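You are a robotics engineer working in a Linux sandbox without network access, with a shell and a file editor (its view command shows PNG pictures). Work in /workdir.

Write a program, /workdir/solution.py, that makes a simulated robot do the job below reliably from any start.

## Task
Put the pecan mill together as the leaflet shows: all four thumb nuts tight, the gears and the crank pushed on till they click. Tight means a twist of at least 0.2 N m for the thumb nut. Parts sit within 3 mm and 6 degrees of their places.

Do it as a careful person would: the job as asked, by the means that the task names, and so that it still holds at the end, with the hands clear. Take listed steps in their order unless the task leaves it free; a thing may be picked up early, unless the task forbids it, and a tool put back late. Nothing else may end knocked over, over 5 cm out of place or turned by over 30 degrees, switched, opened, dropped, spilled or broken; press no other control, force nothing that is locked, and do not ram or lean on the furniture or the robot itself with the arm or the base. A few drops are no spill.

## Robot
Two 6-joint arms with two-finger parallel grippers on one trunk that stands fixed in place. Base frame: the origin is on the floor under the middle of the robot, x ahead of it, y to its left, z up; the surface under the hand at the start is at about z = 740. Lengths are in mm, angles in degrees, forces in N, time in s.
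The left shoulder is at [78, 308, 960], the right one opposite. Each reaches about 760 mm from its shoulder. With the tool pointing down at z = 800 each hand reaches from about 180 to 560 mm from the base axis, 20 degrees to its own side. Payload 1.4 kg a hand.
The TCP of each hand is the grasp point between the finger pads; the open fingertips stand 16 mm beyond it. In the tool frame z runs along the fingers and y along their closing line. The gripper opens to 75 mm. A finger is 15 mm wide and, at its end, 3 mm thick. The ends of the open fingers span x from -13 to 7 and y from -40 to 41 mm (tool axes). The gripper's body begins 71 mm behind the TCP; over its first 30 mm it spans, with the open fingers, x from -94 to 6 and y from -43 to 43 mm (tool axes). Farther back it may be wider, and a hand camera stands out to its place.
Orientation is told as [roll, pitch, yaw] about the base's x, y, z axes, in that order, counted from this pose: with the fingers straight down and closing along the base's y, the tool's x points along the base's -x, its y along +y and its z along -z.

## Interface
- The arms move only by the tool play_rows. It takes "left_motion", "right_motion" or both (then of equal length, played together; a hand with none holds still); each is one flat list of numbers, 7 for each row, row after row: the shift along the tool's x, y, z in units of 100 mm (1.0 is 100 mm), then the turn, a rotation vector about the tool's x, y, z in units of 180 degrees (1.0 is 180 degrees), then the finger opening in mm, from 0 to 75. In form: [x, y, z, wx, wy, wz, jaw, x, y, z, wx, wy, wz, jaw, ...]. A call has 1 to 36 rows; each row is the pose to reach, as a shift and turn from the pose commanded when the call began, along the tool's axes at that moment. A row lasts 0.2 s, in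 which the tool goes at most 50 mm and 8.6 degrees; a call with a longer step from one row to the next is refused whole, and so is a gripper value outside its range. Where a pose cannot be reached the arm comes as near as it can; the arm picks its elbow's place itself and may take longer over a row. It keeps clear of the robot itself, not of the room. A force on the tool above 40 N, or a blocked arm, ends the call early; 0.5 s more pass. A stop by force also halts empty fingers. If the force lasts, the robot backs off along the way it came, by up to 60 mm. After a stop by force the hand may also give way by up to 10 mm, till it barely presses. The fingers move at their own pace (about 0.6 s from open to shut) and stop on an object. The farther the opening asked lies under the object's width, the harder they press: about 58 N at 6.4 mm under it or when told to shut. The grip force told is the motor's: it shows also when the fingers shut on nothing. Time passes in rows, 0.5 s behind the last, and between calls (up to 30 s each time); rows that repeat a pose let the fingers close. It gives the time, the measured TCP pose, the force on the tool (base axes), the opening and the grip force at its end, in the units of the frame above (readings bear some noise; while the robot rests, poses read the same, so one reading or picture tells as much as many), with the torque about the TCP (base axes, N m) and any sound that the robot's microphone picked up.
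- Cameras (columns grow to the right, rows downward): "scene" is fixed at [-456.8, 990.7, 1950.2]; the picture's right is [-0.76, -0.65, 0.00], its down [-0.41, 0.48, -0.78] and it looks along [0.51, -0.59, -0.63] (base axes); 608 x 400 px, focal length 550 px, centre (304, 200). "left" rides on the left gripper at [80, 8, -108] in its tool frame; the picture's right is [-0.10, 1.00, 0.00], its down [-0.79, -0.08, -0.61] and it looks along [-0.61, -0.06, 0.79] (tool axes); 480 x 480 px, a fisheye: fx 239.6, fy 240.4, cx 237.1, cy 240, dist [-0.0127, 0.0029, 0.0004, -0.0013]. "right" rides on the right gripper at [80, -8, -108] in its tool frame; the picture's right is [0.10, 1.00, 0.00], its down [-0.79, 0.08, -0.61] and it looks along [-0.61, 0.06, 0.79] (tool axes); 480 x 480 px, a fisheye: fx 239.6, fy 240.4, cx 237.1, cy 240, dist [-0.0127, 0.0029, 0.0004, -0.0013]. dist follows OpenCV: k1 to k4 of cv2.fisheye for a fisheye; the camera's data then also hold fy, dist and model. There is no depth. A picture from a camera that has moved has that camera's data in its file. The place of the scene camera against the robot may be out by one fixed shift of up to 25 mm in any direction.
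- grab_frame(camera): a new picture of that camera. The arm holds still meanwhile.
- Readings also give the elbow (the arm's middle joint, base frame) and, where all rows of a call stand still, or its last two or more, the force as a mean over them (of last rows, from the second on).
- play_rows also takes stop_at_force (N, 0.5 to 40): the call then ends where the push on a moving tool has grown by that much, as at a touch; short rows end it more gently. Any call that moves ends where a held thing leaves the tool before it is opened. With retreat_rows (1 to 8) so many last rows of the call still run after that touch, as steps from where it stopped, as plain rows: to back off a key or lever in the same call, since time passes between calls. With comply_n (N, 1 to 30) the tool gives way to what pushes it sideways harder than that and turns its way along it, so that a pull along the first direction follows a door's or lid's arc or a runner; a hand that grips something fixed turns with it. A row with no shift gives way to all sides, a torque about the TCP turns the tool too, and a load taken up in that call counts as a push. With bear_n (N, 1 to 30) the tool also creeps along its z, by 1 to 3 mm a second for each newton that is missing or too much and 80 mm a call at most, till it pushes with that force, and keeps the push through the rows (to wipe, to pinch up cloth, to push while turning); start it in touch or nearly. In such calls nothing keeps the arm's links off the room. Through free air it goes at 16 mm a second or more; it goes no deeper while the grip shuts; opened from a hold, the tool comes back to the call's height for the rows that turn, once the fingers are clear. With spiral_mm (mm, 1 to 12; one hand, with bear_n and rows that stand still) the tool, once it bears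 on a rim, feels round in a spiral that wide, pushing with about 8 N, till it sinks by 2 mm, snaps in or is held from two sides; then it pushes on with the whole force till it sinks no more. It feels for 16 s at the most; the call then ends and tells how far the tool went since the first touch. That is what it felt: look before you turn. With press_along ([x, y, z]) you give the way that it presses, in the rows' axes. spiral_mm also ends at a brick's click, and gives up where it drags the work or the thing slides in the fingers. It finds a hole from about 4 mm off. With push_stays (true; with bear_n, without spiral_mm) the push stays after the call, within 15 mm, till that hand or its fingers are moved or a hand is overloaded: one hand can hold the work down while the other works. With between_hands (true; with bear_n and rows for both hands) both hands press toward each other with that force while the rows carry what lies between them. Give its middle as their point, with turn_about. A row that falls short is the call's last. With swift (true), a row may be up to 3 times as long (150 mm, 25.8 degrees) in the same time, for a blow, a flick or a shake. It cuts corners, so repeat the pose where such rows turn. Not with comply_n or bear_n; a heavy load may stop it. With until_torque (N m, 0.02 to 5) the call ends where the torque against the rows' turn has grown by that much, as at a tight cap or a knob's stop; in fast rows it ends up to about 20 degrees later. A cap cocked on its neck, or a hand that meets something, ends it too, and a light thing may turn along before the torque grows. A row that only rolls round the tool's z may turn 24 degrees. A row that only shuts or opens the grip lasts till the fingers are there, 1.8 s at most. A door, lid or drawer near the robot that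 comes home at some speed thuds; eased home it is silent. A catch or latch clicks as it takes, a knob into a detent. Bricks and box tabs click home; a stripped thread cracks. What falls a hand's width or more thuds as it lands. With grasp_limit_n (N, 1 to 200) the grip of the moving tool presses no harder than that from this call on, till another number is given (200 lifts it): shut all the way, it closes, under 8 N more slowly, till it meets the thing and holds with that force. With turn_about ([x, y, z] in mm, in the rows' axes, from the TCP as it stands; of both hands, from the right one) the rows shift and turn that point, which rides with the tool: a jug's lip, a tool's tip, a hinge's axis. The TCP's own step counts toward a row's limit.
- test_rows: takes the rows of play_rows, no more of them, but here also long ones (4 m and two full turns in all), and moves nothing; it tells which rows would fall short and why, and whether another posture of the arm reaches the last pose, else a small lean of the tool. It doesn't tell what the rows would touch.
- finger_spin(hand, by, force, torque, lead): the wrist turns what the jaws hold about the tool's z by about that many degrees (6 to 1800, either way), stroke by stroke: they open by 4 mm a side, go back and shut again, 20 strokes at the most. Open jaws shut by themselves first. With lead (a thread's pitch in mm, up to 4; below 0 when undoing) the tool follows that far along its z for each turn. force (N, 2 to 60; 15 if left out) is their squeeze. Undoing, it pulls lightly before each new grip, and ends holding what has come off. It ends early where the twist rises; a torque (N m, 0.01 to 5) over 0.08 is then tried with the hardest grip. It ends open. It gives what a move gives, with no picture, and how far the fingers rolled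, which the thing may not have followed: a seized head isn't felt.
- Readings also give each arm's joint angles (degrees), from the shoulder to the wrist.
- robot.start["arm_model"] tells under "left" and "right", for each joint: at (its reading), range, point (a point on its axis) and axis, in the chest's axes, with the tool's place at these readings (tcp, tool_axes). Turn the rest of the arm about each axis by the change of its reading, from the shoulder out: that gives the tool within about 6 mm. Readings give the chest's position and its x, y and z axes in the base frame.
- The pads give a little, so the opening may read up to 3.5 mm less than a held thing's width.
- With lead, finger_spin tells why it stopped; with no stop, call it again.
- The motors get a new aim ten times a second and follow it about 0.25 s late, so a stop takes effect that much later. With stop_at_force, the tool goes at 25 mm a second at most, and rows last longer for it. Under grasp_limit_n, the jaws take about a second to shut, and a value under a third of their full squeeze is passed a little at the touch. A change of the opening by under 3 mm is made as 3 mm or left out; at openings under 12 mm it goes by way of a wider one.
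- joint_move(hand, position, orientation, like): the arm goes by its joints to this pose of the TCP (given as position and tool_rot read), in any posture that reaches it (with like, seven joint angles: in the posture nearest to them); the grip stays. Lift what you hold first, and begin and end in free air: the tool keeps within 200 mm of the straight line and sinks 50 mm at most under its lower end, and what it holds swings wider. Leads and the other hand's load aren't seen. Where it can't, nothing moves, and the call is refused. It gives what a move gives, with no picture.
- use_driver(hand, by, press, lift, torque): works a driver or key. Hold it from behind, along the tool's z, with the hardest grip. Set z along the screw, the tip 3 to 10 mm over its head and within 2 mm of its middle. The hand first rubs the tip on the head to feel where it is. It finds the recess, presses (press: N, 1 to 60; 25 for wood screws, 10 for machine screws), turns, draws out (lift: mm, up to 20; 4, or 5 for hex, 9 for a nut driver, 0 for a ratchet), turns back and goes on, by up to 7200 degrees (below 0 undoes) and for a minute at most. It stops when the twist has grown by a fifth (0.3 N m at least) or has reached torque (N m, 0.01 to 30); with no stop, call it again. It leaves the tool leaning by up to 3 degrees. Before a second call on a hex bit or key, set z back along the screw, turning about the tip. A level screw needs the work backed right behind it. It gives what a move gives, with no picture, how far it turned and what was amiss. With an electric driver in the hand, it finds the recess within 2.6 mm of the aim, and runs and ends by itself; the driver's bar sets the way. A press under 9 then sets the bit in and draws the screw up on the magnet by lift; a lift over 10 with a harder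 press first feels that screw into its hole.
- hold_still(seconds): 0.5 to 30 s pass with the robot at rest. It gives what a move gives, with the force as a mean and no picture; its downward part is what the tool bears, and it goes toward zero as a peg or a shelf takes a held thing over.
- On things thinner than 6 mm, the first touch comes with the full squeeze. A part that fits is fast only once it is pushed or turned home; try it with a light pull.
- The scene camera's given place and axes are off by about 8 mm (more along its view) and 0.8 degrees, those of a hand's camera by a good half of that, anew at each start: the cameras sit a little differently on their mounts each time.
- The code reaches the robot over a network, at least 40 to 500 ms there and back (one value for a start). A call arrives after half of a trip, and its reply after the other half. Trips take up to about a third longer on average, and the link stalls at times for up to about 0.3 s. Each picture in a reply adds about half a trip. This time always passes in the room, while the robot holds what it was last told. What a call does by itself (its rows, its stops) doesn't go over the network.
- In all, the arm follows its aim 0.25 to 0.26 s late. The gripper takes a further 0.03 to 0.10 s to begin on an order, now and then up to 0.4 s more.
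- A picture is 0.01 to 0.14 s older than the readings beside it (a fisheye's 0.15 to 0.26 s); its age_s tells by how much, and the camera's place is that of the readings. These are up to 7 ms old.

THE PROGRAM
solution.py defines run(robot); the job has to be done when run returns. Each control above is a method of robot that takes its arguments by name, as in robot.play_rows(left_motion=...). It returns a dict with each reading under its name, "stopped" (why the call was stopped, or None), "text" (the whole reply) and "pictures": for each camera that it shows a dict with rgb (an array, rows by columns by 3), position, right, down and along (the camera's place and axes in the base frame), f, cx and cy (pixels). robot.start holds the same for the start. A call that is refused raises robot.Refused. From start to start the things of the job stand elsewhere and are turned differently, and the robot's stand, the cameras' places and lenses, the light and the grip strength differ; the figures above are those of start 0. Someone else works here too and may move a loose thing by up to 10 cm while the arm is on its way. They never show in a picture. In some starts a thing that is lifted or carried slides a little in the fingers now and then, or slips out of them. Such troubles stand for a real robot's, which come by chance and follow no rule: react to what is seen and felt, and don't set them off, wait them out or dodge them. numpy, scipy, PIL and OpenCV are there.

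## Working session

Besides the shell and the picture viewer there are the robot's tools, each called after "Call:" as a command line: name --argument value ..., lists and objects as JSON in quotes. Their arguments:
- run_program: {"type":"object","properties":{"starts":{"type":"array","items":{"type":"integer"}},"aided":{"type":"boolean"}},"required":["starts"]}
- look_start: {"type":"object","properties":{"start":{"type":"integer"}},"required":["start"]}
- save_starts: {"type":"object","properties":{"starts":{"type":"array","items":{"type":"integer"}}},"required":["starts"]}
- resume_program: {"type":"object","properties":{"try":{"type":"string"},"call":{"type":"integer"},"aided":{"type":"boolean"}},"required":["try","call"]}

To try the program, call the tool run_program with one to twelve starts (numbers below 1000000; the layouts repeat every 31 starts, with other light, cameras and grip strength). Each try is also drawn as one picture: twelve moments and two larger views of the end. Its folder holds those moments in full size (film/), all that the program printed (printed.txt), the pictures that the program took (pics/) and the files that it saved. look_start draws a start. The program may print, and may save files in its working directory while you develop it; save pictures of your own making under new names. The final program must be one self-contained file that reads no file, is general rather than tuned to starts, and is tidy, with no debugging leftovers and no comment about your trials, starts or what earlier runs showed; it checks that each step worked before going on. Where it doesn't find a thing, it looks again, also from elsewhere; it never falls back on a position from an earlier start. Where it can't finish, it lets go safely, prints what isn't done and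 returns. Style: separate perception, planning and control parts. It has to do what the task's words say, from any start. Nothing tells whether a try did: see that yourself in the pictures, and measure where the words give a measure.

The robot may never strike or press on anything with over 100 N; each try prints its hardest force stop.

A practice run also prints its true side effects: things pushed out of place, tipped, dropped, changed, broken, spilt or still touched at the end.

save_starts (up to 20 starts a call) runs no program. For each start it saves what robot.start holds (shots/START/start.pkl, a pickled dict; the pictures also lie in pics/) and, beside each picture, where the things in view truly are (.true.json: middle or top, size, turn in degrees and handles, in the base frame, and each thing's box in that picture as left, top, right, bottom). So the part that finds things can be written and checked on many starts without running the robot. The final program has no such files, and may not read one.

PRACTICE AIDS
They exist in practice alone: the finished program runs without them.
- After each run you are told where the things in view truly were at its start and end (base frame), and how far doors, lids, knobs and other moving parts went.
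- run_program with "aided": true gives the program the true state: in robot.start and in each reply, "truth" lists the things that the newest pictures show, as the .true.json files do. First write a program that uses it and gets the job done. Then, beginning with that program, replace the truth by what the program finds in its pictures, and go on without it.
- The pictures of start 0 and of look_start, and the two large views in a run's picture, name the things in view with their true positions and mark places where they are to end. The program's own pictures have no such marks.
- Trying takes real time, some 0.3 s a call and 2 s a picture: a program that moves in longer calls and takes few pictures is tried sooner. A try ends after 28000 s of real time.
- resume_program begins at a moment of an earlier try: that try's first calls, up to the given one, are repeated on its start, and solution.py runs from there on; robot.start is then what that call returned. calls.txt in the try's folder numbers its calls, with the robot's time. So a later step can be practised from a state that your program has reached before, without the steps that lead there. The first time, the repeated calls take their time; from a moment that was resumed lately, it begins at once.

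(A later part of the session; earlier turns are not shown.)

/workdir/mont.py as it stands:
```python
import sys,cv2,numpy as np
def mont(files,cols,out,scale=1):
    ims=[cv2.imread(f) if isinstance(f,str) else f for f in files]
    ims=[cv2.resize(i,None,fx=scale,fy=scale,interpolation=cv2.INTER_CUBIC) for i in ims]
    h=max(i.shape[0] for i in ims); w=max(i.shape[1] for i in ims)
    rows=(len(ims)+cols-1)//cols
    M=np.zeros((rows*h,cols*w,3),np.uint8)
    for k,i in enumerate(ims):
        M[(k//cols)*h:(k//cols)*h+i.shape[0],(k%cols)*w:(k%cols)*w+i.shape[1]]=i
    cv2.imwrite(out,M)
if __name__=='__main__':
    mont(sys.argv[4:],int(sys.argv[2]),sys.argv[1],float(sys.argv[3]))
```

```bash
cd /workdir && cat src/45_kit.py src/50_planning.py src/60_control.py
```

```text
# ---------------------------------------------------------------- planning: how parts are held and where they go

Grip = namedtuple("Grip", "tool width cost")
SPINS = np.array([spin(Z, a) for a in range(0, 360, 15)])
FINGER_PADS = ((-3, 0, 0), (-1, 0, 8))


def pinches(spot, closing, width, pads=FINGER_PADS, cost=0.0, either_way=True):
    """Grips with the pads on a spot of a part, closing along an axis, the fingers coming from all round it."""
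    y = unit(closing)
    x = unit(np.cross(y, Z if abs(y[2]) < 0.9 else X))
    base = pose(spot, np.c_[x, y, np.cross(x, y)])
    return [Grip(base @ spin(Z, flip) @ spin(Y, angle) @ shift(*np.negative(pad)), width, cost + pad[2] / 16)
            for flip in ((0, 180) if either_way else (0,)) for angle in range(0, 360, 10) for pad in pads]


class Kind:
    """A kind of part: its shape, the turns that leave it alike, and the grips that it allows."""

    def __init__(self, name, pieces, turns, grips, pitch=2.0):
        self.name, self.shape, self.turns = name, Shape(pieces, pitch), np.array(turns)
        skin = Shape(pieces, 7.0).outline(1e4 * unit((1, 2, 3)))[0]
        self.balls = np.c_[skin, np.full(len(skin), 1.5)]
        self.grips = [g for g in grips if self.shape.depth(apply(g.tool, hand_balls(g.width + 6)[:, :3]))
                      .__sub__(hand_balls(g.width + 6)[:, 3]).min() > 0.3]


@lru_cache(maxsize=None)
def hand_balls(jaw):
    """Balls (x, y, z, radius; tool axes) that fill the fingers, the gripper's body and its camera."""
    balls = []
    sections = np.array(FINGER[::-1])
    for z in (14, 11, 7, 3, -1, -5, -10, -15, -21, -28, -36, -46, -58):
        back, front, thick = [np.interp(z, sections[:, 0], sections[:, k]) for k in (1, 2, 3)]
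        for x in np.linspace(back + thick / 2, front - thick / 2, 5):
            balls += [(x, side * (jaw + thick) / 2, z, thick / 2) for side in SIGNS]
    balls += [(x, y, -82, 13) for x in (-82, -56, -30, -5) for y in (-32, -11, 11, 32)]
    balls += [(-44, 0, z, 33) for z in (-110, -135, -166)] + [(x, 0, -110, 8) for x in (5, 20, 35, 50, 65)]
    return np.array(balls + [(80, y, -108, 19) for y in (-8, 8)])


def bearing_kind(name, height, notched_on_top):
    grips = [g for x, cost in ((0, 0), (-8, 0.3), (8, 0.3), (-28, 2), (28, 2))
             for g in pinches((x, 0, height - 7), Y, 10, ((-3, 0, 7), (-3, 0, 0)), cost, either_way=False)]
    return Kind(name, bearing_pieces(height, notched_on_top), SPINS[::12], grips)


def roller_kind(name, crank_end):
    ends = [Grip(pose((dx, 0, 24), np.diag([-1, 1, -1])) @ spin(Z, flip), 65, 0) for flip in (0, 180) for dx in (-3, 0, 3)]
    grips = ends + pinches((0, -64, 0), X, 8, cost=2, either_way=False) + pinches((0, 0, 0), X, 36, cost=1, either_way=False)
    return Kind(name, roller_pieces(crank_end), [spin(Y, a) for a in range(0, 360, 5)], grips)


def hopper_grips():
    wall = pinches((0, -35.5, 48), (0, 0.984, 0.179), 3.2, ((-3, 0, 2),))
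    return wall + [g._replace(tool=spin(Z, 90) @ g.tool) for g in wall]


BOX = Kind("catch box", box_pieces(), SPINS[:1], pinches((0, -54, 21), X, 15)
           + [g for i in SIGNS for g in pinches((i * 33.9, -26, 32), X, 3.2, ((-3, 0, 3),), 1)], 3.0)
WHITE, BLUE = bearing_kind("white bearing", 25, True), bearing_kind("blue bearing", 34.5, False)
BLACK_ROLLER, SILVER_ROLLER = roller_kind("black roller", False), roller_kind("silver roller", True)
HOPPER = Kind("hopper", hopper_pieces(), SPINS[::12], hopper_grips(), 3.0)
NUT = Kind("thumb nut", nut_pieces(), SPINS, pinches((0, 0, 11), Y, 26, ((0, 0, 7), (0, 0, 10)), either_way=False))
BLACK_GEAR, BRASS_GEAR = [Kind(name, gear_pieces(), SPINS, pinches((0, 0, 16), Y, 20, ((-1, 0, 9), (0, 0, 11)), either_way=False))
                          for name in ("black gear", "brass gear")]
CRANK = Kind("crank", crank_pieces(), SPINS[:1], pinches((0, 0, 11), Y, 21, ((-1, 0, 8), (1, 0, 10), (-4, 0, 8))))
GUARD = Kind("finger guard", guard_pieces(), SPINS[::6],
             [g for a in (0, 30, 60) for g in pinches((0, 0, 37), turn(Z, a) @ Y, 13.6, either_way=False)])
LID = Kind("hopper lid", lid_pieces(), SPINS[::6],
           [g for a in (0, 30, 60) for g in pinches((0, 0, 31), turn(Z, a) @ Y, 24, either_way=False)])

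# A seat: the part's kind, its place in the mill's axes, and the way that it comes from, up to where it is free.
Seat = namedtuple("Seat", "kind place lead")
BOX_SEAT = Seat(BOX, shift(0, -23, FLOOR), -95 * Y)
WHITE_SEATS = [Seat(WHITE, shift(0, y, SILL), 68 * Z) for y in (SLOT_Y, -SLOT_Y)]
ROLLER_SEATS = [Seat(BLACK_ROLLER, shift(-AXLE_X, 0, AXLE_Z), 45 * Z), Seat(SILVER_ROLLER, shift(AXLE_X, 0, AXLE_Z), 45 * Z)]
BLUE_SEATS = [Seat(BLUE, shift(0, y, AXLE_Z), 43 * Z) for y in (SLOT_Y, -SLOT_Y)]
HOPPER_SEAT = Seat(HOPPER, shift(z=TOP), 28 * Z)
NUT_SEATS = [Seat(NUT, shift(x, y, TOP + PLATE), 24 * Z) for x, y in STUDS]
GEAR_SEATS = [Seat(BLACK_GEAR, shift(-AXLE_X, -55, AXLE_Z) @ LEVEL, -26 * Y),
              Seat(BRASS_GEAR, shift(AXLE_X, -55, AXLE_Z) @ LEVEL, -43 * Y)]
CRANK_SEAT = Seat(CRANK, shift(AXLE_X, -75, AXLE_Z) @ LEVEL, -24 * Y)
GUARD_SEAT = Seat(GUARD, shift(z=TOP + PLATE), 65 * Z)
LID_SEAT = Seat(LID, shift(z=TOP + 51), 20 * Z)
# ---------------------------------------------------------------- planning: clearances, grips and routes

ROBOT = Shape([Piece(box((-90, 155), (-440, 440), (825, 895)).corners), Piece(box((-75, 5), (-40, 40), (890, 1700)).corners)])


def carried(poses, balls):
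    """The balls at each of the poses."""
    centres = balls[:, :3] @ poses[..., :3, :3].swapaxes(-1, -2) + poses[..., None, :3, 3]
    return np.concatenate([centres, np.broadcast_to(balls[:, 3:], centres.shape[:-1] + (1,))], axis=-1)


def arm_balls(side, joints):
    """Balls along the forearm and the wrist."""
    shares = np.array([[0, 1, 0, 0], [0, 0.75, 0.25, 0], [0, 0.5, 0.5, 0], [0, 0.25, 0.75, 0], [0, 0, 1, 0], [0, 0, 0.5, 0.5]])
    centres = shares @ chain(side, joints)[0]
    return np.concatenate([centres, np.full(centres.shape[:-1] + (1,), 48.0)], axis=-1)


def clearance(balls, obstacles, enough=30.0, floor=TABLE):
    """For each set of balls its least distance from the bench top and the obstacles (shapes with their places)."""
    least = np.minimum(enough, (balls[..., 2] - balls[..., 3]).min(axis=-1) - floor)
    for shape, place in obstacles:
        local = apply(inv(place), balls[..., :3])
        outside = np.maximum(shape.corners.min(0) - local, local - shape.corners.max(0)).max(axis=-1)
        near = (outside - balls[..., 3] < least[:, None]) & (least[:, None] > -3)
        if near.any():
            room = np.full(near.shape, enough)
            room[near] = shape.depth(local[near]) - balls[..., 3][near]
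            least = np.minimum(least, room.min(axis=-1))
    return least


def strain(arm, ways, jaw, obstacles, least=1.0):
    """How awkward each way (a row of tool poses) is for an arm: infinite where it cannot be gone."""
    joints = arm.joints(ways)
    room = leeway(joints).min(axis=-1) - np.where(np.ptp(joints, axis=-2).max(axis=-1) > 70, 99, 0)
    free = np.where(room > 2, 30.0, -99.0)
    for k in range(ways.shape[1]):
        left = np.flatnonzero(free > least)
        balls = np.concatenate([carried(ways[left, k], hand_balls(jaw)), arm_balls(arm.side, joints[left, k])], axis=1)
        free[left] = np.minimum(free[left], clearance(balls, obstacles))
    return np.where(free > least, 8 / np.maximum(room, 1) + 4 / np.maximum(free - least + 1.5, 1), np.inf)


def shifted(tools, steps):
    """Each tool pose moved by each of the steps (base axes)."""
    return np.array([shift(*step) for step in steps]) @ tools[:, None]


def backed(tools, distances):
    """Each tool pose drawn back along its fingers by each of the distances."""
    return tools[:, None] @ np.array([shift(z=-d) for d in distances])


def route(arm, start, goal, balls, obstacles):
    """Joint waypoints from start to goal that keep a hand's balls clear, or None."""
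    def room(joints):
        tools = arm.tool(joints)
        return clearance(np.concatenate([carried(tools, balls), arm_balls(arm.side, joints)], axis=1), obstacles)

    def passable(way, wanted):
        steps = np.vstack([np.linspace(a, b, int(abs(b - a).max() / 2) + 2) for a, b in zip(way, way[1:])])
        needs = np.min([end + 1.5 * abs(steps - joints).max(axis=1) - 2 for end, joints in zip(ends, (start, goal))], axis=0)
        return np.all(room(steps) >= np.minimum(needs, wanted))

    ends = room(np.array([start, goal]))
    lift = np.array([0, -1.0, 0, 0, 0, 0])
    ways = [[start, start + a * lift, goal + b * lift, goal] for a in (0, 8, 18, 32) for b in (0, 8, 18, 32)]
    chance = np.random.default_rng(0)
    for _ in range(120):
        detours = [end + 15 * lift + chance.normal(0, 14, 6) for end in (start, goal)]
        ways.append([start, *np.clip(detours, LIMITS[:, 0] + 3, LIMITS[:, 1] - 3), goal])
    ways = [way for way in ways if min(leeway(way[1]), leeway(way[2])) >= min(2, leeway(start), leeway(goal))]
    ways.sort(key=lambda way: np.linalg.norm(np.diff(way, axis=0), axis=1).sum())
    for wanted in (25, 12):
        for way in ways:
            if passable(way, wanted):
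                return [b for a, b in zip(way, way[1:]) if abs(b - a).max() > 0] or [goal]
    return None
# ---------------------------------------------------------------- control

STIFFNESS = np.array([80.0, 80.0, 80.0, 10.0, 10.0, 10.0])  # N m a radian
FRICTION = np.array([0.22, 0.7, 0.42, 0.45, 0.45, 0.45])  # degrees by which each joint trails its aim
OPEN = 75.0


class Hand:
    """One arm's link to the robot. Poses are true ones; `aim` is what the soft joints were last told."""

    def __init__(self, robot, name):
        self.robot, self.name, self.arm = robot, name, Arm(SIDES[name])
        self.side, self.reply, self.jaw = self.arm.side, robot.start, OPEN
        self.aim, self.goal, self.load, self.trim = self.joints, self.joints, np.zeros(4), np.zeros(6)
        self.told_mount = inv(self.read_pose) @ View(robot.start["pictures"][name]).told
        self.arm.mount = self.told_mount

    def read(self, what):
        return np.array(self.reply[f"{self.name}_{what}"], float)

    @property
    def read_pose(self):
        rotation = Rotation.from_euler("xyz", self.read("tool_rot"), degrees=True).as_matrix()
        return pose(self.read("position"), rotation * (-1, 1, -1))

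    @property
    def joints(self):
        told = np.delete(self.read("joint angles"), 2)
        return told + np.clip(np.nan_to_num(solve(self.side, self.read_pose) - told), -0.05, 0.05)

    @property
    def tool(self):
        return self.arm.tool(self.joints)

    @property
    def width(self):
        return float(self.read("grip_width"))

    def rows(self, aims, jaws):
        here = inv(chain(self.side, self.aim)[1])
        steps = [pose_step(here @ tool) for tool in chain(self.side, np.array(aims))[1]]
        return np.c_[np.array(steps) / (100, 100, 100, 180, 180, 180), jaws].ravel().tolist()

    def fine_steps(self, aims, last, millimetres=48.0, degrees=8.4):
        """For each aim the steps through joint space, each short enough for a row, that lead to it."""
        steps = []
        for aim in aims:
            for count in range(1, 200):
                way = last + np.linspace(0, 1, count + 1)[:, None] * (aim - last)
                tools = chain(self.side, way)[1]
                far, wide = np.max([gap(a, b) for a, b in zip(tools, tools[1:])], axis=0)
                if far < millimetres and wide < degrees:
                    break
            steps.append(way[1:])
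            last = aim
        return steps

    def play(self, aims, jaw=None, **options):
        """Runs through joint aims, with one opening for all or for each; False if the robot stopped on the way."""
        steps = self.fine_steps(np.clip(aims, LIMITS[:, 0], LIMITS[:, 1]), self.aim)
        jaws = np.broadcast_to(np.clip(self.jaw if jaw is None else jaw, 0, OPEN), len(steps))
        aims, jaws = np.vstack(steps), np.repeat(jaws, [len(s) for s in steps])
        for k in range(0, len(aims), 36):
            rows = slice(k, k + 36)
            self.reply = self.robot.play_rows(**{f"{self.name}_motion": self.rows(aims[rows], jaws[rows])}, **options)
            self.aim, self.jaw = aims[rows][-1], float(jaws[rows][-1])
            if self.reply["stopped"] or "out of reach" in self.reply["text"]:
                self.aim = self.goal = self.joints
                return False
        return True

    def follow(self, way, force=(0, 0, 0), twist=0.0, jaw=None, **options):
        """Runs through joint positions, aiming beyond each by the joints' friction, the load and a force to push with."""
        aims, at, lead = [], self.joints, np.zeros(6)
        for joints in way:
            moving = abs(joints - at) > 0.08
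            at, lead = np.where(moving, joints, at), np.where(moving, np.sign(joints - at) * FRICTION, lead)
            rates = jacobian(self.side, joints)
            lever = (chain(self.side, joints)[1][:3, :3] @ self.load[:3]) / 1000
            wrench = np.r_[force + self.load[3] * Z, np.cross(lever, self.load[3] * Z)]
            aims.append(joints + lead + self.trim + np.degrees(rates.T @ wrench / STIFFNESS))
        self.goal = np.array(way[-1])
        return self.play(aims, jaw, **options)

    def travel(self, waypoints, jaw=None):
        """Goes through joint waypoints, slowing down at the end."""
        self.trim = np.zeros(6)
        way = list(np.vstack(self.fine_steps(waypoints, self.goal, 35, 6.5)))
        before = way[-2] if len(way) > 1 else self.goal
        return self.follow(way[:-1] + [before + (way[-1] - before) * s for s in (0.55, 0.8, 0.93, 1.0)], jaw=jaw)

    def glide(self, *tools, pace=4.0, **options):
        """Moves the tool straight through poses, so many mm a row."""
        way = []
        for start, end in zip([self.arm.tool(self.goal), *tools], tools):
            far, wide = gap(start, end)
            way += [blend(start, end, s) for s in np.linspace(0, 1, int(max(far, 2 * wide) / pace) + 2)[1:]]
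        return self.follow(self.arm.joints(np.array(way + way[-1:])), **options)

    def arrive(self, tool, way_in, within=0.8):
        """Comes to a pose along a short way, again and again, trimming the aim by what it misses."""
        across = np.eye(3) - 0.75 * np.outer(unit(way_in), unit(way_in))
        for _ in range(4):
            self.glide(shift(*-way_in) @ tool, tool, pace=3)
            miss = np.linalg.norm(across @ (self.tool - tool)[:3, 3])
            if miss < within:
                break
            self.trim = self.trim + 0.8 * np.clip(self.goal - self.joints, -1.5, 1.5)
        return miss

    def grip(self, jaw, **options):
        return self.play([self.aim] * 2, jaw, **options)

    def look(self):
        view = View(self.robot.grab_frame(camera=self.name)["pictures"][self.name])
        view.joints = solve(self.side, view.told @ inv(self.told_mount))
        view.hand = (hand_shape(round(self.width)), inv(self.arm.mount), 1.5)
        return view
```

```bash
cd /workdir && cat dev/x.py dev/y.py dev/off.py dev/e11.py dev/lib.py
```

```text
# helpers for experiments (appended after src)
import pickle,time
np.set_printoptions(precision=2,suppress=True,linewidth=200)
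def R_(roll,pitch,yaw): return Rotation.from_euler('xyz',[roll,pitch,yaw],degrees=True).as_matrix()*(-1,1,-1)
def redness(v):
    r,g,b=np.moveaxis(v.rgb,2,0); return np.clip(((r-g)/(r+g+12)-0.25)*10,-1,1).astype(np.float32)
def lookpose(target,dist,pitch,yaw,roll=0,off=18):
    R=R_(roll,pitch,yaw); d=R@np.array([-np.sin(np.radians(off)),0,np.cos(np.radians(off))])
    return pose(np.array(target)-d*dist-R@np.array([80,0,-108.]),R)
def mountfit(hand,pic):
    v=View(pic); g=inv(hand.told_mount); f=fit_shape(v,hand_shape(75),g,camera_doubt(g,3.5,.3),reaches=(14,10,6,3,2)); hand.arm.mount=inv(f.place); return f.score
def seemill(cal,hand,screens=(),v=None,learn=True):
    v=v or hand.look(); g,d=cal.expect(hand.arm,v.joints); sc=[v.hand,*screens]
    ev=redness(v); ev[cv2.dilate(silhouette(v,*v.hand[:2]),np.ones((3,3)))>0]=0
    best=fit_shape(v,FRAME,g,d*4,sc,reaches=(8,5,3,2,2))
    if best.score<.55:
      for roll in (0,-4,4):
        p,_=slide_onto(v,FRAME,pose(rotation=turn(g[:3,3],roll))@g,ev,50)
        f=fit_shape(v,FRAME,g,d*4,sc,reaches=(12,8,5,3,2,2),start=p)
        if f.score>best.score: best=f
    print('mill',hand.name,round(best.score,2),best.count,pose_step(inv(g)@best.place))
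    if learn and best.score>.45: cal.learn(hand.arm,v.joints,best)
    return v,hand.arm.tool(v.joints)@hand.arm.mount@best.place
def odd(h): return [l for l in h.reply['text'].split('\n') if not l.startswith(('left_','right_','time','chest')) and 'joints allow' not in l]
def rep(h,tag=''):
    print(tag,h.name,h.reply['time'],'off',h.tool[:3,3]-h.arm.tool(h.goal)[:3,3],'dq',h.aim-h.joints,'F',h.reply.get(h.name+'_mean force',h.read('force')),h.read('wrist_torque'),'w',h.width,h.read('gripper_force'),*odd(h))
def goto(h,T,jaw=None):
    q=h.arm.joints(T); assert leeway(q)>1,q
    if not h.travel([q],jaw): rep(h,'STOP')
def truth(robot,name=None):
    t=robot.grab_frame(camera='scene')['truth']; t=t['things'] if isinstance(t,dict) else t
    return [x for x in t if name is None or name in x['name']]
def setup(robot,W):
    L,R=Hand(robot,'left'),Hand(robot,'right'); cal=Calibration([L.arm,R.arm]); cal.reset_mill(W,1,.5)
    for h in (L,R): print(mountfit(h,robot.start['pictures'][h.name])); h.park=h.arm.joints(pose((250,480*h.side,1000),R_(0,0,30*h.side))); h.travel([h.park])
    for h in (L,R):
        for dist,pitch,yaw,roll in ((330,-35,40,0),(270,-10,0,15),(270,-15,85,-10),(250,-25,35,0)):
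            T=lookpose(W[:3,3]+(0,0,90),dist,pitch,-yaw*h.side,roll*h.side)
            if leeway(h.arm.joints(T))>3: goto(h,T); h.play([h.aim]); seemill(cal,h)
        h.travel([h.park]); print(h.arm.errors)
    return L,R,cal
KINDS={k.name:k for k in (BOX,WHITE,BLUE,BLACK_ROLLER,SILVER_ROLLER,HOPPER,NUT,BLACK_GEAR,BRASS_GEAR,CRANK,GUARD,LID)}
class Part:
    def __init__(s,kind,place): s.kind,s.place,s.seat=kind,place,None
def from_truth(t):
    k=KINDS[t['name']]; x,y,z=t['centre']; P=flat_pose(x,y,t['yaw'],t['foot_top_z'][0])
    if 'roller' in k.name: P=flat_pose(x,y,t['yaw'],z)@shift(0,10 if k is BLACK_ROLLER else 18.5,0)
    if k is CRANK: P=flat_pose(x,y,t['yaw'],750.6)@spin(Y,90)@shift(0,29.3,-23)
    return Part(k,P)
PICS=[]; WEIGHT={'black roller':3,'silver roller':3,'hopper':3.4,'brass gear':1,'crank':.8}
def note(v,items,tag):
    im=cv2.resize(np.clip(v.rgb[:,:,::-1]*1.2,0,255).astype(np.uint8),None,fx=2,fy=2,interpolation=cv2.INTER_CUBIC)
    for k,it in enumerate(items):
        p,t=visible_edges(v,it[0],it[1],it[2] if len(it)>2 else ())
        for u,w in (v.project(apply(it[1],p))+.5)*2-.5: cv2.circle(im,(int(u*8),int(w*8)),5,[(0,255,0),(255,255,0),(255,0,255)][k%3],-1,cv2.LINE_AA,3)
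    cv2.putText(im,tag,(5,25),0,.8,(255,255,255),2); cv2.imwrite(f'n{len(PICS):03d}.jpg',im); PICS.append(tag)
class X_:
    def __init__(s,robot,W,L,R,cal,parts): s.robot,s.L,s.R,s.cal,s.parts=robot,L,R,cal,parts
    def obs(s,*without):
        return [(ROBOT,np.eye(4)),(FRAME,s.cal.mill)]+[(p.kind.shape,s.cal.mill@p.seat.place if p.seat else p.place) for p in s.parts if p not in without and (p.place is not None or p.seat)]
    def go(s,h,T,jaw=None,held=None):
        jaw=h.jaw if jaw is None else jaw; balls=hand_balls(round(max(jaw,h.width)))
        if held: balls=np.vstack([balls,carried(inv(held.grip),held.kind.balls)])
        w=route(h.arm,h.goal,h.arm.joints(T) if T.shape==(4,4) else T,balls,s.obs(held)); assert w is not None
        if not h.travel(w,jaw): rep(h,'STOP')
    def plan(s,part,seat,hands=None,ok=lambda g:True,pref=lambda T:0):
        k=part.kind; best=(np.inf,); obs=s.obs(part); W=s.cal.mill; gt=SPINS if k is CRANK else k.turns
        for h in hands or (s.L,s.R):
            for w in {g.width for g in k.grips}:
                G=[g for g in k.grips if g.width==w and ok(g)]
                if not G: continue
                tools=np.array([g.tool for g in G])
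                P=(part.place@k.turns[None]@tools[:,None]).reshape(-1,4,4)
                a=strain(h.arm,np.concatenate([backed(P,(0,15,35,55)),shifted(P,[40*Z])],1),min(75,w+14),obs).reshape(len(G),-1)
                Q=(W@seat.place@gt[None]@tools[:,None]).reshape(-1,4,4); Q[~np.repeat(np.isfinite(a.min(1)),len(gt)),2,3]=3000
                b=(strain(h.arm,np.concatenate([shifted(Q,[W[:3,:3]@seat.lead*f for f in (0,.15,.3,.6,1)]),backed(Q,(20,50))],1),min(75,w+5),obs)+[pref(T) for T in Q]).reshape(len(G),-1)
                c=a.min(1)+b.min(1)+[g.cost for g in G]; j=c.argmin()
                if c[j]<best[0]: best=(c[j],h,G[j]._replace(tool=k.turns[a[j].argmin()]@G[j].tool),seat.place@gt[b[j].argmin()]@inv(k.turns[a[j].argmin()]))
        assert np.isfinite(best[0]),k.name
        print('plan',k.name,round(best[0],2),best[1].name,best[2].width,'z',(part.place@best[2].tool)[:3,2],'->',(W@best[3]@best[2].tool)[:3,2]); return best[1:]
    def see(s,h,part,v=None):
        v=v or h.look(); cam=h.arm.tool(v.joints)@h.arm.mount; g=inv(cam)@part.place; A=adjoint(pose(rotation=part.place[:3,:3].T))
        sc=[v.hand,(FRAME,inv(cam)@s.cal.mill,1)]
        D=A@spread(8,8,2,.3,.3,4)@A.T+camera_doubt(g,1,.25); f=max([fit_shape(v,part.kind.shape,g,D,sc,(6,4,3,2),p) for p in [g]+likely_shifts(v,part.kind.shape,g,sc,20)],key=lambda f:f.score)
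        print('see',part.kind.name,round(f.score,2),f.count,pose_step(inv(g)@f.place)); note(v,[(part.kind.shape,f.place,sc)],'see'); part.place=cam@f.place; return f
    def inhand(s,h,part,v=None,wide=1):
        v=v or h.look(); g=inv(part.grip@h.arm.mount); A=adjoint(part.grip)
        f=fit_shape(v,part.kind.shape,g,A@spread(2,.4,2,1.5,4,1.5)@A.T*wide,[v.hand],(4,3,2) if part.kind.shape.radius<30 else (10,6,3,2)); old=part.grip
        part.grip=inv(h.arm.mount@f.place); print('inhand',round(f.score,2),f.count,pose_step(inv(old)@part.grip)); return v,f
    def pick(s,h,part,g,lift=50):
        jaw=min(75,g.width+14); s.go(h,part.place@g.tool@shift(z=-55),jaw); s.see(h,part)
        h.glide(part.place@g.tool@shift(z=-12),pace=8); s.see(h,part); h.glide(part.place@g.tool,pace=3); rep(h,'at'); part.grip=inv(part.place)@h.tool; part.grip=part.grip@shift(y=-inv(part.grip)[1,:]@np.r_[g.tool[:3,3],1]*-1)
        h.grip(0); rep(h,'grip'); s.weigh(h,part); h.glide(shift(z=lift)@h.arm.tool(h.goal),pace=6); rep(h,'lift'); h.play([h.aim]*4); rep(h,'lifted'); part.place=None
        v,f=s.inhand(h,part); note(v,[(part.kind.shape,f.place,[v.hand])],'held')
    def weigh(s,h,part): h.load=np.r_[apply(inv(part.grip),part.kind.shape.centre),WEIGHT.get(part.kind.name,0.2)]
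    def servo(s,h,part,target,n=2,way=-10*Z):
        for k in range(n):
            v=h.look(); sc=[(part.kind.shape,inv(part.grip@h.arm.mount),2)]+[(p.kind.shape,inv(h.arm.tool(v.joints)@h.arm.mount)@s.cal.mill@p.seat.place,1) for p in s.parts if p.seat]
            _,W=seemill(s.cal,h,sc,v); _,f=s.inhand(h,part,v); T=W@target@part.grip; cam=h.arm.tool(v.joints)@h.arm.mount
            note(v,[(part.kind.shape,f.place,[v.hand]),(FRAME,inv(cam)@W,[v.hand]+sc)],'servo'); e=pose_step(inv(target)@inv(W)@h.tool@inv(part.grip)); print('err',e)
            print('arrive',h.arrive(T,W[:3,:3]@way),h.trim)
        return W
    def where(s,h,part,W,goal,tag=''): print('  part',tag,pose_step(inv(goal)@inv(W)@h.tool@inv(part.grip)),end=' '); rep(h)
    def release(s,h,part,seat,w):
        h.grip(min(75,w+7)); h.load=np.zeros(4); h.trim=np.zeros(6); part.seat=seat; h.glide(h.arm.tool(h.goal)@shift(z=-55),pace=5); note(h.look(),[],'after')
        W=s.cal.mill
        for t in truth(s.robot,part.kind.name): print('  truth',apply(inv(W),t['centre']),t['yaw'],t['tilt'],t['foot_top_z'])
    def put(s,part,seat,pace=3,force=3,**kw):
        h,g,goal=s.plan(part,seat,**kw); o=s.L if h is s.R else s.R; s.go(o,o.park); s.pick(h,part,g); hover=shift(*seat.lead)@goal
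        s.go(h,s.cal.mill@shift(*12*unit(seat.lead))@hover@part.grip,held=part); W=s.servo(h,part,hover,way=-10*unit(seat.lead)); s.where(h,part,W,goal,'hover')
        for f in (.75,.5,.25,0):
            h.glide(W@shift(*seat.lead*f)@goal@part.grip,pace=pace); s.where(h,part,W,goal,f)
        h.glide(W@goal@part.grip,force=-force*W[:3,:3]@unit(seat.lead)); s.where(h,part,W,goal,'push'); note(h.look(),[],'in'); h.glide(h.tool)
        s.release(h,part,seat,g.width)
    def seek(s,h,part,P,out,force=1.5,R=5,turns=3,tw=1.0,n=34,phase=0):
        # P: part pose in base, out: unit direction out of the seat
        u=unit(np.cross(out,(.3,.5,.8))); v=np.cross(out,u); t=np.linspace(0,1,n+1)[1:]; a=2*np.pi*turns*t+phase; r=R*np.sqrt(t); r[-2:]*=(.5,0)
        tools=[pose(P[:3,3]+rr*(np.cos(aa)*u+np.sin(aa)*v),turn(out,tw*rr/R*np.sin(1.7*aa))@P[:3,:3])@part.grip for aa,rr in zip(a,r)]
        return h.follow(h.arm.joints(np.array(tools)),force=-force*out)
    def stroke(s,h,part,P,a0,a1,w,press=1,last=False):
        # P: nut pose in base; turns from a0 down to a1 (clockwise from above)
        n=int(abs(a1-a0)/7)+1; T=lambda a:P@spin(Z,a)@part.grip
        h.follow(h.arm.joints(np.array([T(a) for a in np.linspace(a0,a1,n+1)[1:]]+[T(a1)])),force=-press*Z)
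    def get(s,name,k=0): return [p for p in s.parts if p.kind.name==name][k]
def begin(robot):
    tr=robot.start['truth']; tr=tr['things'] if isinstance(tr,dict) else tr; f=[t for t in tr if 'frame' in t['name']][0]; W=flat_pose(*f['centre'][:2],f['yaw'],740)@shift(0,4,0)
    L,R,cal=setup(robot,W); return X_(robot,W,L,R,cal,[from_truth(t) for t in tr if t['name'] in KINDS])
def save(x):
    pickle.dump(dict(cal=(x.cal.state,x.cal.doubt),hands=[(h.aim,h.goal,h.load,h.jaw,h.arm.mount,h.told_mount,h.park) for h in(x.L,x.R)],parts=[(p.kind.name,p.place,None if p.seat is None else p.seat[1:],getattr(p,'grip',None)) for p in x.parts]),open('state.pkl','wb'))
def restore(robot,run):
    import glob; d=pickle.load(open(glob.glob(f'/workdir/runs/{run}*/state.pkl')[0],'rb')); H=[]
    for n,v in zip(('left','right'),d['hands']):
        h=object.__new__(Hand); h.robot,h.name,h.arm,h.side=robot,n,Arm(SIDES[n]),SIDES[n]; h.reply=robot.hold_still(seconds=.5); h.aim,h.goal,h.load,h.jaw,h.arm.mount,h.told_mount,h.park=v; h.trim=np.zeros(6); h.load=h.load if len(h.load)==4 else np.zeros(4); H.append(h)
    cal=Calibration([h.arm for h in H]); cal.state,cal.doubt=d['cal']
    for h in H: h.arm.errors=cal._errors(h.arm,cal.state).copy()
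    parts=[]
    for n,pl,se,gr in d['parts']: p=Part(KINDS[n],pl); p.seat=se and Seat(p.kind,*se); p.grip=gr; parts.append(p)
    return X_(robot,None,*H,cal,parts)
exec(open('/workdir/dev/lib.py').read())
for _f in ('x','y'): exec(open(f'/workdir/dev/{_f}.py').read())
class Fake:
    def hold_still(s,**k): return pickle.load(open('/workdir/shots/28/start.pkl','rb'))
def run(robot):
    x=restore(robot,'021'); W,goal,z,_=pickle.load(open('/workdir/runs/021_start28/nut.pkl','rb')); h=x.L; p=x.get('thumb nut',1)
    def nut(): 
        t=[t for t in truth(robot,'nut') if t['centre'][2]>800]; print('      ',[(t['centre'],t['yaw'],t['foot_top_z']) for t in t])
    P=h.tool@inv(p.grip); P[:3,:3]=(W@goal)[:3,:3]; P[:2,3]=(P[:2,3]+(W@goal)[:2,3])/2; z0=P[2,3]; tot=0; S=65
    def stroke(jaw,S,z,**o):
        T=lambda a:shift(z=z)@P@spin(Z,a)@p.grip; n=int(S/7.5)+1; A=np.linspace(0,-S,n+1)
        ang=[A[-1],*A[::-1][1:],0,0,*A[1:],A[-1]]; jaws=[34]*(n+2)+[jaw]*(n+2)
        ang=np.array(ang)+5; ang[0]=h.last
        q=h.arm.joints(np.array([T(a) for a in ang])); h.last=ang[-1]; q[0]=h.goal
        h.follow(q,jaw=jaws,**o)
        d=pose_step(inv(T(ang[-1])@inv(p.grip))@h.tool@inv(p.grip)); print(round(h.reply['time']),jaw,'miss',d,'F',h.read('force'),'T',h.read('wrist_torque'),'w',h.width,h.read('gripper_force'),*odd(h)); return d
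    h.last=0
    for k in range(60):
        d=stroke(23.5,S,-min(8,tot/360)); tot+=S
        if k%5==0: nut()
        if abs(h.read('wrist_torque')[2])>.15: break
    nut(); pickle.dump((W,goal,z,_),open('nut.pkl','wb')); save(x)
    for jaw in (24.5,24,23.5,23,22,21,20,0):
        stroke(jaw,15,-min(8,tot/360)); nut()
import glob,pickle,json,sys,time
sys.path[:0]=['/workdir/dev','/workdir']
for _f in sorted(glob.glob('/workdir/src/*.py')):
    exec(compile(open(_f).read(),_f,'exec'),globals())
from mont import mont
def draw(view,items,s=3,crop=None,raw=None,gain=1,label=None,pad=20):
    """items: (shape,place[,screens])"""
    im=np.clip((view.rgb if raw is None else raw.astype(np.float32))[:,:,::-1]*gain,0,255).astype(np.uint8)
    im=cv2.resize(im,None,fx=s,fy=s,interpolation=cv2.INTER_CUBIC); allp=[]
    cols=[(0,255,0),(255,255,0),(255,0,255),(0,255,255),(255,128,0)]
    for k,it in enumerate(items):
        p,t=visible_edges(view,it[0],it[1],it[2] if len(it)>2 else ())
        px=(view.project(apply(it[1],p))+.5)*s-.5; allp.append(px)
        for u,v in px: cv2.circle(im,(int(round(u*8)),int(round(v*8))),6,cols[k%5],-1,cv2.LINE_AA,3)
    if crop=='auto':
        a=np.vstack(allp)
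        if len(a): lo=np.maximum(a.min(0)-pad*s,0).astype(int); hi=(a.max(0)+pad*s).astype(int); im=im[lo[1]:hi[1],lo[0]:hi[0]]
    elif crop: im=im[int(crop[1]*s):int(crop[3]*s),int(crop[0]*s):int(crop[2]*s)]
    im=np.ascontiguousarray(im)
    if label: cv2.putText(im,label,(4,16),0,.5,(255,255,255),3); cv2.putText(im,label,(4,16),0,.5,(0,0,0),1)
    return im
def fitto(im,w,h):
    k=min(w/im.shape[1],h/im.shape[0]); return cv2.resize(im,None,fx=k,fy=k,interpolation=cv2.INTER_AREA if k<1 else cv2.INTER_CUBIC)
def load(run,name='log.pkl'): return pickle.load(open(glob.glob(f'/workdir/runs/{run}*')[0]+'/'+name,'rb'))
np.set_printoptions(precision=2,suppress=True,linewidth=160)
def dims(build,P,views,places,free,doubt=None,rounds=(4,3,2,2),screens=None,sig=2.0,guesses=None,verbose=True):
    """Joint fit of model dimensions and per-view places."""
    P=dict(P); P0=dict(P); places=list(places); guesses=guesses or list(places); doubt=spread(20,20,20,5,5,5) if doubt is None else doubt
    n=len(free); m=len(views)
    for reach in rounds:
        S=Shape(build(P)); pert=[]
        for k in free:
            Q=dict(P); Q[k]+=0.01; pcs=build(Q); pert.append((np.vstack([p.edges for p in pcs]),np.vstack([p.limbs for p in pcs])))
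        data=[]
        for i,v in enumerate(views):
            eye=inv(places[i])[:3,3]; pts,tg=S.outline(eye); dp=[]
            for E_,L_ in pert:
                T=object.__new__(Shape); T.limbs=L_ if L_.shape==S.limbs.shape else S.limbs; E_=E_ if E_.shape==S.edges.shape else S.edges
                T.points=E_[S.index,0]+(E_[S.index,1]-E_[S.index,0])*S.share[:,None]; T.tangents=S.tangents
                q=T.outline(eye)[0]; dp.append((q-pts)/0.01 if q.shape==pts.shape else 0*pts)
            keep=v.covers(v.project(apply(places[i],pts)))&~S.hides(pts,eye)&(abs(np.sum(unit(pts-eye)*tg,1))<.97)
            for sc,at,mg in (screens[i] if screens else ()):
                keep&=~sc.hides(apply(inv(at)@places[i],pts),inv(at)[:3,3],mg)
            px,nr,rt=edge_geometry(v,places[i],pts[keep],tg[keep]); off,w=find_edges(v,px,nr,reach)
            J=np.zeros((keep.sum(),n+6*m)); J[:,n+6*i:n+6*i+6]=rt
            for k in range(n): J[:,k]=np.sum(rt[:,:3]*dp[k][keep],1)
            data.append((J,off,w))
        J,off,w=[np.vstack(x) for x in zip(*data)]
        pr=np.zeros((n+6*m,)*2); dr=np.zeros(n+6*m); pr[:n,:n]=np.eye(n)/sig**2; dr[:n]=[P[k]-P0[k] for k in free]
        for i in range(m):
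            s=slice(n+6*i,n+6*i+6); pr[s,s]=np.linalg.inv(doubt if np.ndim(doubt)==2 else doubt[i]); dr[s]=pose_step(inv(guesses[i])@places[i])
        st=np.zeros(n+6*m)
        for width in np.geomspace(.5*reach,.6,8):
            ms=off-(J@st)[:,None]; vo=w*np.exp(-.5*(ms/width)**2); vo/=vo.sum(1,keepdims=True)+.2
            H=J.T@(J*vo.sum(1)[:,None])/width**2*.3
            st+=np.linalg.solve(H+pr,J.T@(vo*ms).sum(1)/width**2*.3-pr@(dr+st))
        for k,name in enumerate(free): P[name]+=st[k]
        places=[places[i]@step_pose(st[n+6*i:n+6*i+6]) for i in range(m)]
    sd=np.sqrt(np.diag(np.linalg.inv(H+pr)))
    if verbose: print(' '.join(f'{k}={P[k]:.2f}({sd[i]:.2f})' for i,k in enumerate(free)),' rms',np.sqrt((vo*ms**2).sum()/vo.sum()).round(2))
    return P,places
```

View /workdir/start0/pics/000_scene.png

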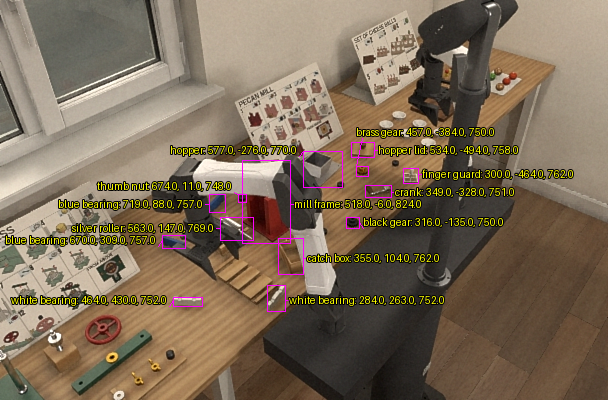

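```bash
cd /workdir && ls runs runs/023_start28 runs/023_start28/film v | head -150; tail -5 runs/023_start28/calls.txt; cat mont.py; cat shots/28/pics/*scene*.true.json | head -60
```

```text
runs:
002_start1
004_start14
005_start14
006_start28
007_start28
008_start28
008_start34
009_start28
010_start28
011_start28
012_start28
013_start14
013_start28
014_start28
015_start28
016_start28
017_start28
018_start28
019_start28
020_start28
021_start28
022_start28
023_start28

runs/023_start28:
calls.txt
film
film.png
nut.pkl
pics
printed.txt
solution.py
state.pkl

runs/023_start28/film:
00_606s.png
01_616s.png
02_675s.png
03_733s.png
04_792s.png
05_847s.png
06_931s.png
07_957s.png
08_965s.png
09_972s.png
10_979s.png
11_982s.png

v:
a.jpg
a.png
b.png
c.png
368 975.0 s grab_frame
369 978.4 s play_rows
370 978.6 s grab_frame
371 981.9 s play_rows
372 982.0 s grab_frame
import sys,cv2,numpy as np
def mont(files,cols,out,scale=1):
    ims=[cv2.imread(f) if isinstance(f,str) else f for f in files]
    ims=[cv2.resize(i,None,fx=scale,fy=scale,interpolation=cv2.INTER_CUBIC) for i in ims]
    h=max(i.shape[0] for i in ims); w=max(i.shape[1] for i in ims)
    rows=(len(ims)+cols-1)//cols
    M=np.zeros((rows*h,cols*w,3),np.uint8)
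    for k,i in enumerate(ims):
        M[(k//cols)*h:(k//cols)*h+i.shape[0],(k%cols)*w:(k%cols)*w+i.shape[1]]=i
    cv2.imwrite(out,M)
if __name__=='__main__':
    mont(sys.argv[4:],int(sys.argv[2]),sys.argv[1],float(sys.argv[3]))
{"time_s": 0.0, "things": [{"name": "mill frame", "centre": [454.0, 3.0, 824.0], "size": [202.0, 142.0, 169.0], "yaw": -91.0, "tilt": 0, "foot_top_z": [740.0, 909.0], "box": [277, 74, 357, 180]}, {"name": "catch box", "centre": [273.0, 127.0, 762.0], "size": [71.0, 116.0, 44.0], "yaw": 6.0, "tilt": 0, "foot_top_z": [740.0, 784.0], "box": [210, 108, 251, 149]}, {"name": "white bearing", "centre": [465.0, 313.0, 752.0], "size": [78.0, 10.0, 25.0], "yaw": -129.0, "tilt": 0, "foot_top_z": [740.0, 765.0]}, {"name": "blue bearing", "centre": [269.0, 410.0, 757.0], "size": [78.0, 10.0, 34.0], "yaw": 76.0, "tilt": 0, "foot_top_z": [740.0, 775.0], "box": [200, 67, 206, 88]}, {"name": "white bearing", "centre": [280.0, 265.0, 758.0], "size": [78.0, 10.0, 25.0], "yaw": -90.0, "tilt": 0, "foot_top_z": [746.0, 771.0], "box": [214, 90, 226, 112]}, {"name": "blue bearing", "centre": [607.0, -29.0, 757.0], "size": [78.0, 10.0, 34.0], "yaw": 135.0, "tilt": 0, "foot_top_z": [740.0, 775.0], "box": [358, 124, 389, 143]}, {"name": "black roller", "centre": [471.0, 215.0, 769.0], "size": [36.0, 36.0, 126.0], "yaw": -90.0, "tilt": 90, "foot_top_z": [748.0, 789.0]}, {"name": "silver roller", "centre": [463.0, 147.0, 769.0], "size": [36.0, 36.0, 143.0], "yaw": -90.0, "tilt": 90, "foot_top_z": [748.0, 789.0]}, {"name": "hopper", "centre": [455.0, -232.0, 770.0], "size": [176.0, 106.0, 60.0], "yaw": -91.0, "tilt": 0, "foot_top_z": [740.0, 800.0], "box": [321, 176, 398, 247]}, {"name": "finger guard", "centre": [237.0, -489.0, 762.0], "size": [50.0, 50.0, 45.0], "yaw": 124.0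, "tilt": 0, "foot_top_z": [740.0, 785.0], "box": [299, 329, 337, 367]}, {"name": "hopper lid", "centre": [390.0, -427.0, 758.0], "size": [82.0, 82.0, 36.0], "yaw": 43.0, "tilt": 0, "foot_top_z": [740.0, 776.0], "box": [349, 264, 402, 313]}, {"name": "black gear", "centre": [254.0, -117.0, 750.0], "size": [39.0, 39.0, 20.0], "yaw": 52.0, "tilt": 0, "foot_top_z": [740.0, 760.0], "box": [248, 192, 267, 209]}, {"name": "brass gear", "centre": [236.0, -236.0, 750.0], "size": [39.0, 39.0, 20.0], "yaw": 139.0, "tilt": 0, "foot_top_z": [740.0, 760.0], "box": [258, 232, 278, 251]}, {"name": "crank", "centre": [263.0, -364.0, 751.0], "size": [22.0, 79.0, 46.0], "yaw": 158.0, "tilt": 85, "foot_top_z": [736.0, 767.0], "box": [283, 265, 313, 306]}, {"name": "thumb nut", "centre": [352.0, 1.0, 748.0], "size": [27.0, 27.0, 17.0], "yaw": 179.0, "tilt": 0, "foot_top_z": [740.0, 757.0], "box": [273, 150, 283, 160]}, {"name": "thumb nut", "centre": [271.0, -6.0, 748.0], "size": [27.0, 27.0, 17.0], "yaw": -37.0, "tilt": 0, "foot_top_z": [740.0, 757.0], "box": [243, 160, 254, 171]}]}
```

View /workdir/runs/023_start28/film.png

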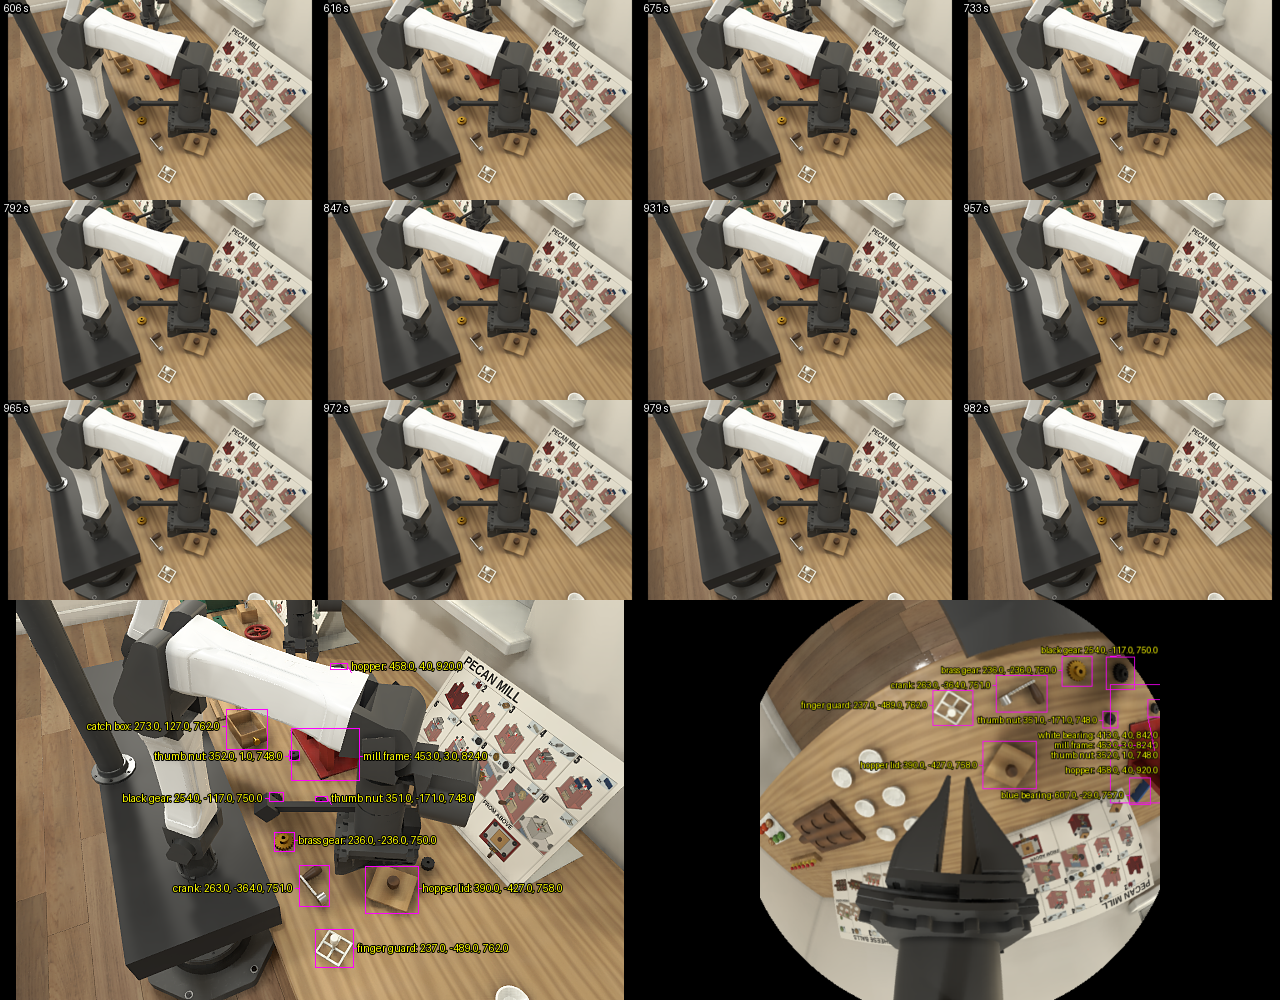

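```bash
cd /workdir && cat dev/e8.py dev/e9.py dev/e10.py dev/t4.py dev/t5.py dev/t6.py; tail -3 runs/019_start28/calls.txt
```

```text
def run(robot):
    x=restore(robot,'012')
    try:
        x.put(x.get('black roller'),ROLLER_SEATS[0],ok=lambda g:g.width>60); x.put(x.get('silver roller'),ROLLER_SEATS[1],ok=lambda g:g.width>60)
        x.put(x.get('blue bearing',0),BLUE_SEATS[1]); 
    finally: save(x)
def run(robot):
    x=restore(robot,'019')
    p=x.get('thumb nut',1); seat=NUT_SEATS[2]
    h,g,goal=x.plan(p,seat,ok=lambda g:g.tool[2,2]<-.999); x.go(x.R,x.R.park); x.pick(h,p,g)
    W=x.cal.mill; A=np.arange(-180,180,5.); ok=np.isfinite(strain(h.arm,np.array([W@goal@spin(Z,a)@p.grip for a in A])[:,None],34,x.obs(p))); print(A[ok])
    a0=A[ok].max()-10; a1=max(A[ok].min()+10,a0-120); goal=goal@spin(Z,a0); a1-=a0; a0=0; hover=shift(*seat.lead)@goal
    x.go(h,x.cal.mill@shift(z=10)@hover@p.grip,held=p); W=x.servo(h,p,hover); x.where(h,p,W,goal,'hover')
    def nut(): 
        t=[t for t in truth(robot,'nut') if t['centre'][2]>800]; print('     nut',[(t['centre'],t['yaw'],t['tilt'],t['foot_top_z']) for t in t])
    for z in (18,15,12,9,6):
        h.glide(W@shift(z=z)@goal@p.grip,pace=2); x.where(h,p,W,goal,z)
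    nut(); dz=lambda:(h.tool@inv(p.grip))[2,3]-(W@goal)[2,3]
    x.seek(h,p,W@shift(z=dz())@goal,Z,1.5,4,tw=0); x.where(h,p,W,goal,'seek'); note(h.look(),[],'on'); nut(); z=dz(); pickle.dump((W,goal,z,a1),open('nut.pkl','wb')); save(x)
    for k in range(8):
        P=W@shift(z=z)@goal
        x.stroke(h,p,P,a0,a1,26); x.where(h,p,W,goal,'turned'); nut(); z=dz()
        h.grip(35); P=W@shift(z=z)@goal; x.stroke(h,p,P,a1,a0,35,0); x.where(h,p,W,goal,'back'); h.grip(0); x.where(h,p,W,goal,'shut')
def run(robot):
    x=restore(robot,'016'); rng=np.random.default_rng(0)
    try:
        p=x.get('hopper'); seat=HOPPER_SEAT; h,g,goal=x.plan(p,seat); x.go(x.L,x.L.park); x.pick(h,p,g); hover=shift(*seat.lead)@goal
        x.go(h,x.cal.mill@shift(z=12)@hover@p.grip,held=p); W=x.servo(h,p,hover)
        dep=lambda:pose_step(inv(goal)@inv(W)@h.tool@inv(p.grip))
        for k in range(12):
            F,R,tw=[(1,4,1),(2,6,1.5),(3,8,2)][k%3]
            off=flat_pose(*rng.normal(0,1.3,2),rng.normal(0,.5)) if k else np.eye(4)
            x.inhand(h,p)
            h.glide(W@shift(z=32)@off@goal@p.grip,W@shift(z=19)@off@goal@p.grip,pace=2); print(k,(F,R,tw),pose_step(off)[[0,1,5]],'touch',dep())
            for j in range(3):
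                x.seek(h,p,W@shift(z=19)@off@goal,Z,F,R,tw=tw,phase=2*j); d=dep(); print('    seek',d,*odd(h))
                if d[2]<17.5: break
            if d[2]<17.5:
                h.glide(W@shift(z=8)@goal@p.grip,pace=2); d=dep(); print('    down',d)
            if k<11: h.glide(W@shift(z=32)@goal@p.grip,pace=2)
        h.glide(W@goal@p.grip,pace=2); h.glide(W@goal@p.grip,force=-2*Z); x.where(h,p,W,goal,'push'); h.load*=0; h.glide(h.tool); x.release(h,p,seat,g.width)
    finally: save(x)
exec(open('/workdir/dev/off.py').read())
x=restore(Fake(),'017')
for i in (0,1):
  for seat in NUT_SEATS:
    for lim in (.999,.98,.93):
        try: x.plan(x.get('thumb nut',i),seat,ok=lambda g:g.tool[2,2]<-lim); print(i,seat.place[:2,3],lim); break
        except AssertionError: pass
exec(open('/workdir/dev/off.py').read())
x=restore(Fake(),'019'); 
def sweeps(h,W,seat,obs):
    A=np.arange(0,360,5.); out=[]
    for tilt in range(-40,51,10):
        G=pose((0,0,12.5),np.diag([-1,1,-1.]))@spin(Y,tilt)@shift(0,0,-10)
        T=np.array([W@seat.place@spin(Z,a)@G for a in A]); ok=np.isfinite(strain(h.arm,shifted(T,[0*Z,8*Z]),34,obs,2))
        q=h.arm.joints(T); ok&=np.nan_to_num(abs(q-np.roll(q,1,0)).max(1),nan=99)<25
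        s=''.join('01'[int(o)] for o in ok)*2; out.append(min(360,5*(max(map(len,s.split('0')))-1)))
    return out
for m in [(458,3,-91),(400,0,-90),(420,0,-90),(400,100,-90),(400,0,0),(480,0,-90)]:
    W=flat_pose(*m,740); obs=[(ROBOT,np.eye(4)),(FRAME,W),(HOPPER.shape,W@HOPPER_SEAT.place)]; print(m)
    for seat in NUT_SEATS: print('  ',(W@seat.place)[:2,3].round(),sweeps(x.L,W,seat,obs),sweeps(x.R,W,seat,obs))
exec(open('/workdir/dev/off.py').read())
A=np.arange(0,360,15.); obs=[(HOPPER.shape,shift(z=TABLE)@HOPPER_SEAT.place)]
print(A)
for tilt in range(-60,71,15):
    G=pose((0,0,12.5),np.diag([-1,1,-1.]))@spin(Y,tilt)@shift(0,0,-10)
    T=np.array([shift(z=TABLE)@NUT_SEATS[1].place@spin(Z,a)@G for a in A]); print(tilt,clearance(carried(T,hand_balls(34)),obs).round().astype(int))
249 541.4 s play_rows
250 541.6 s grab_frame
251 541.8 s grab_frame
```

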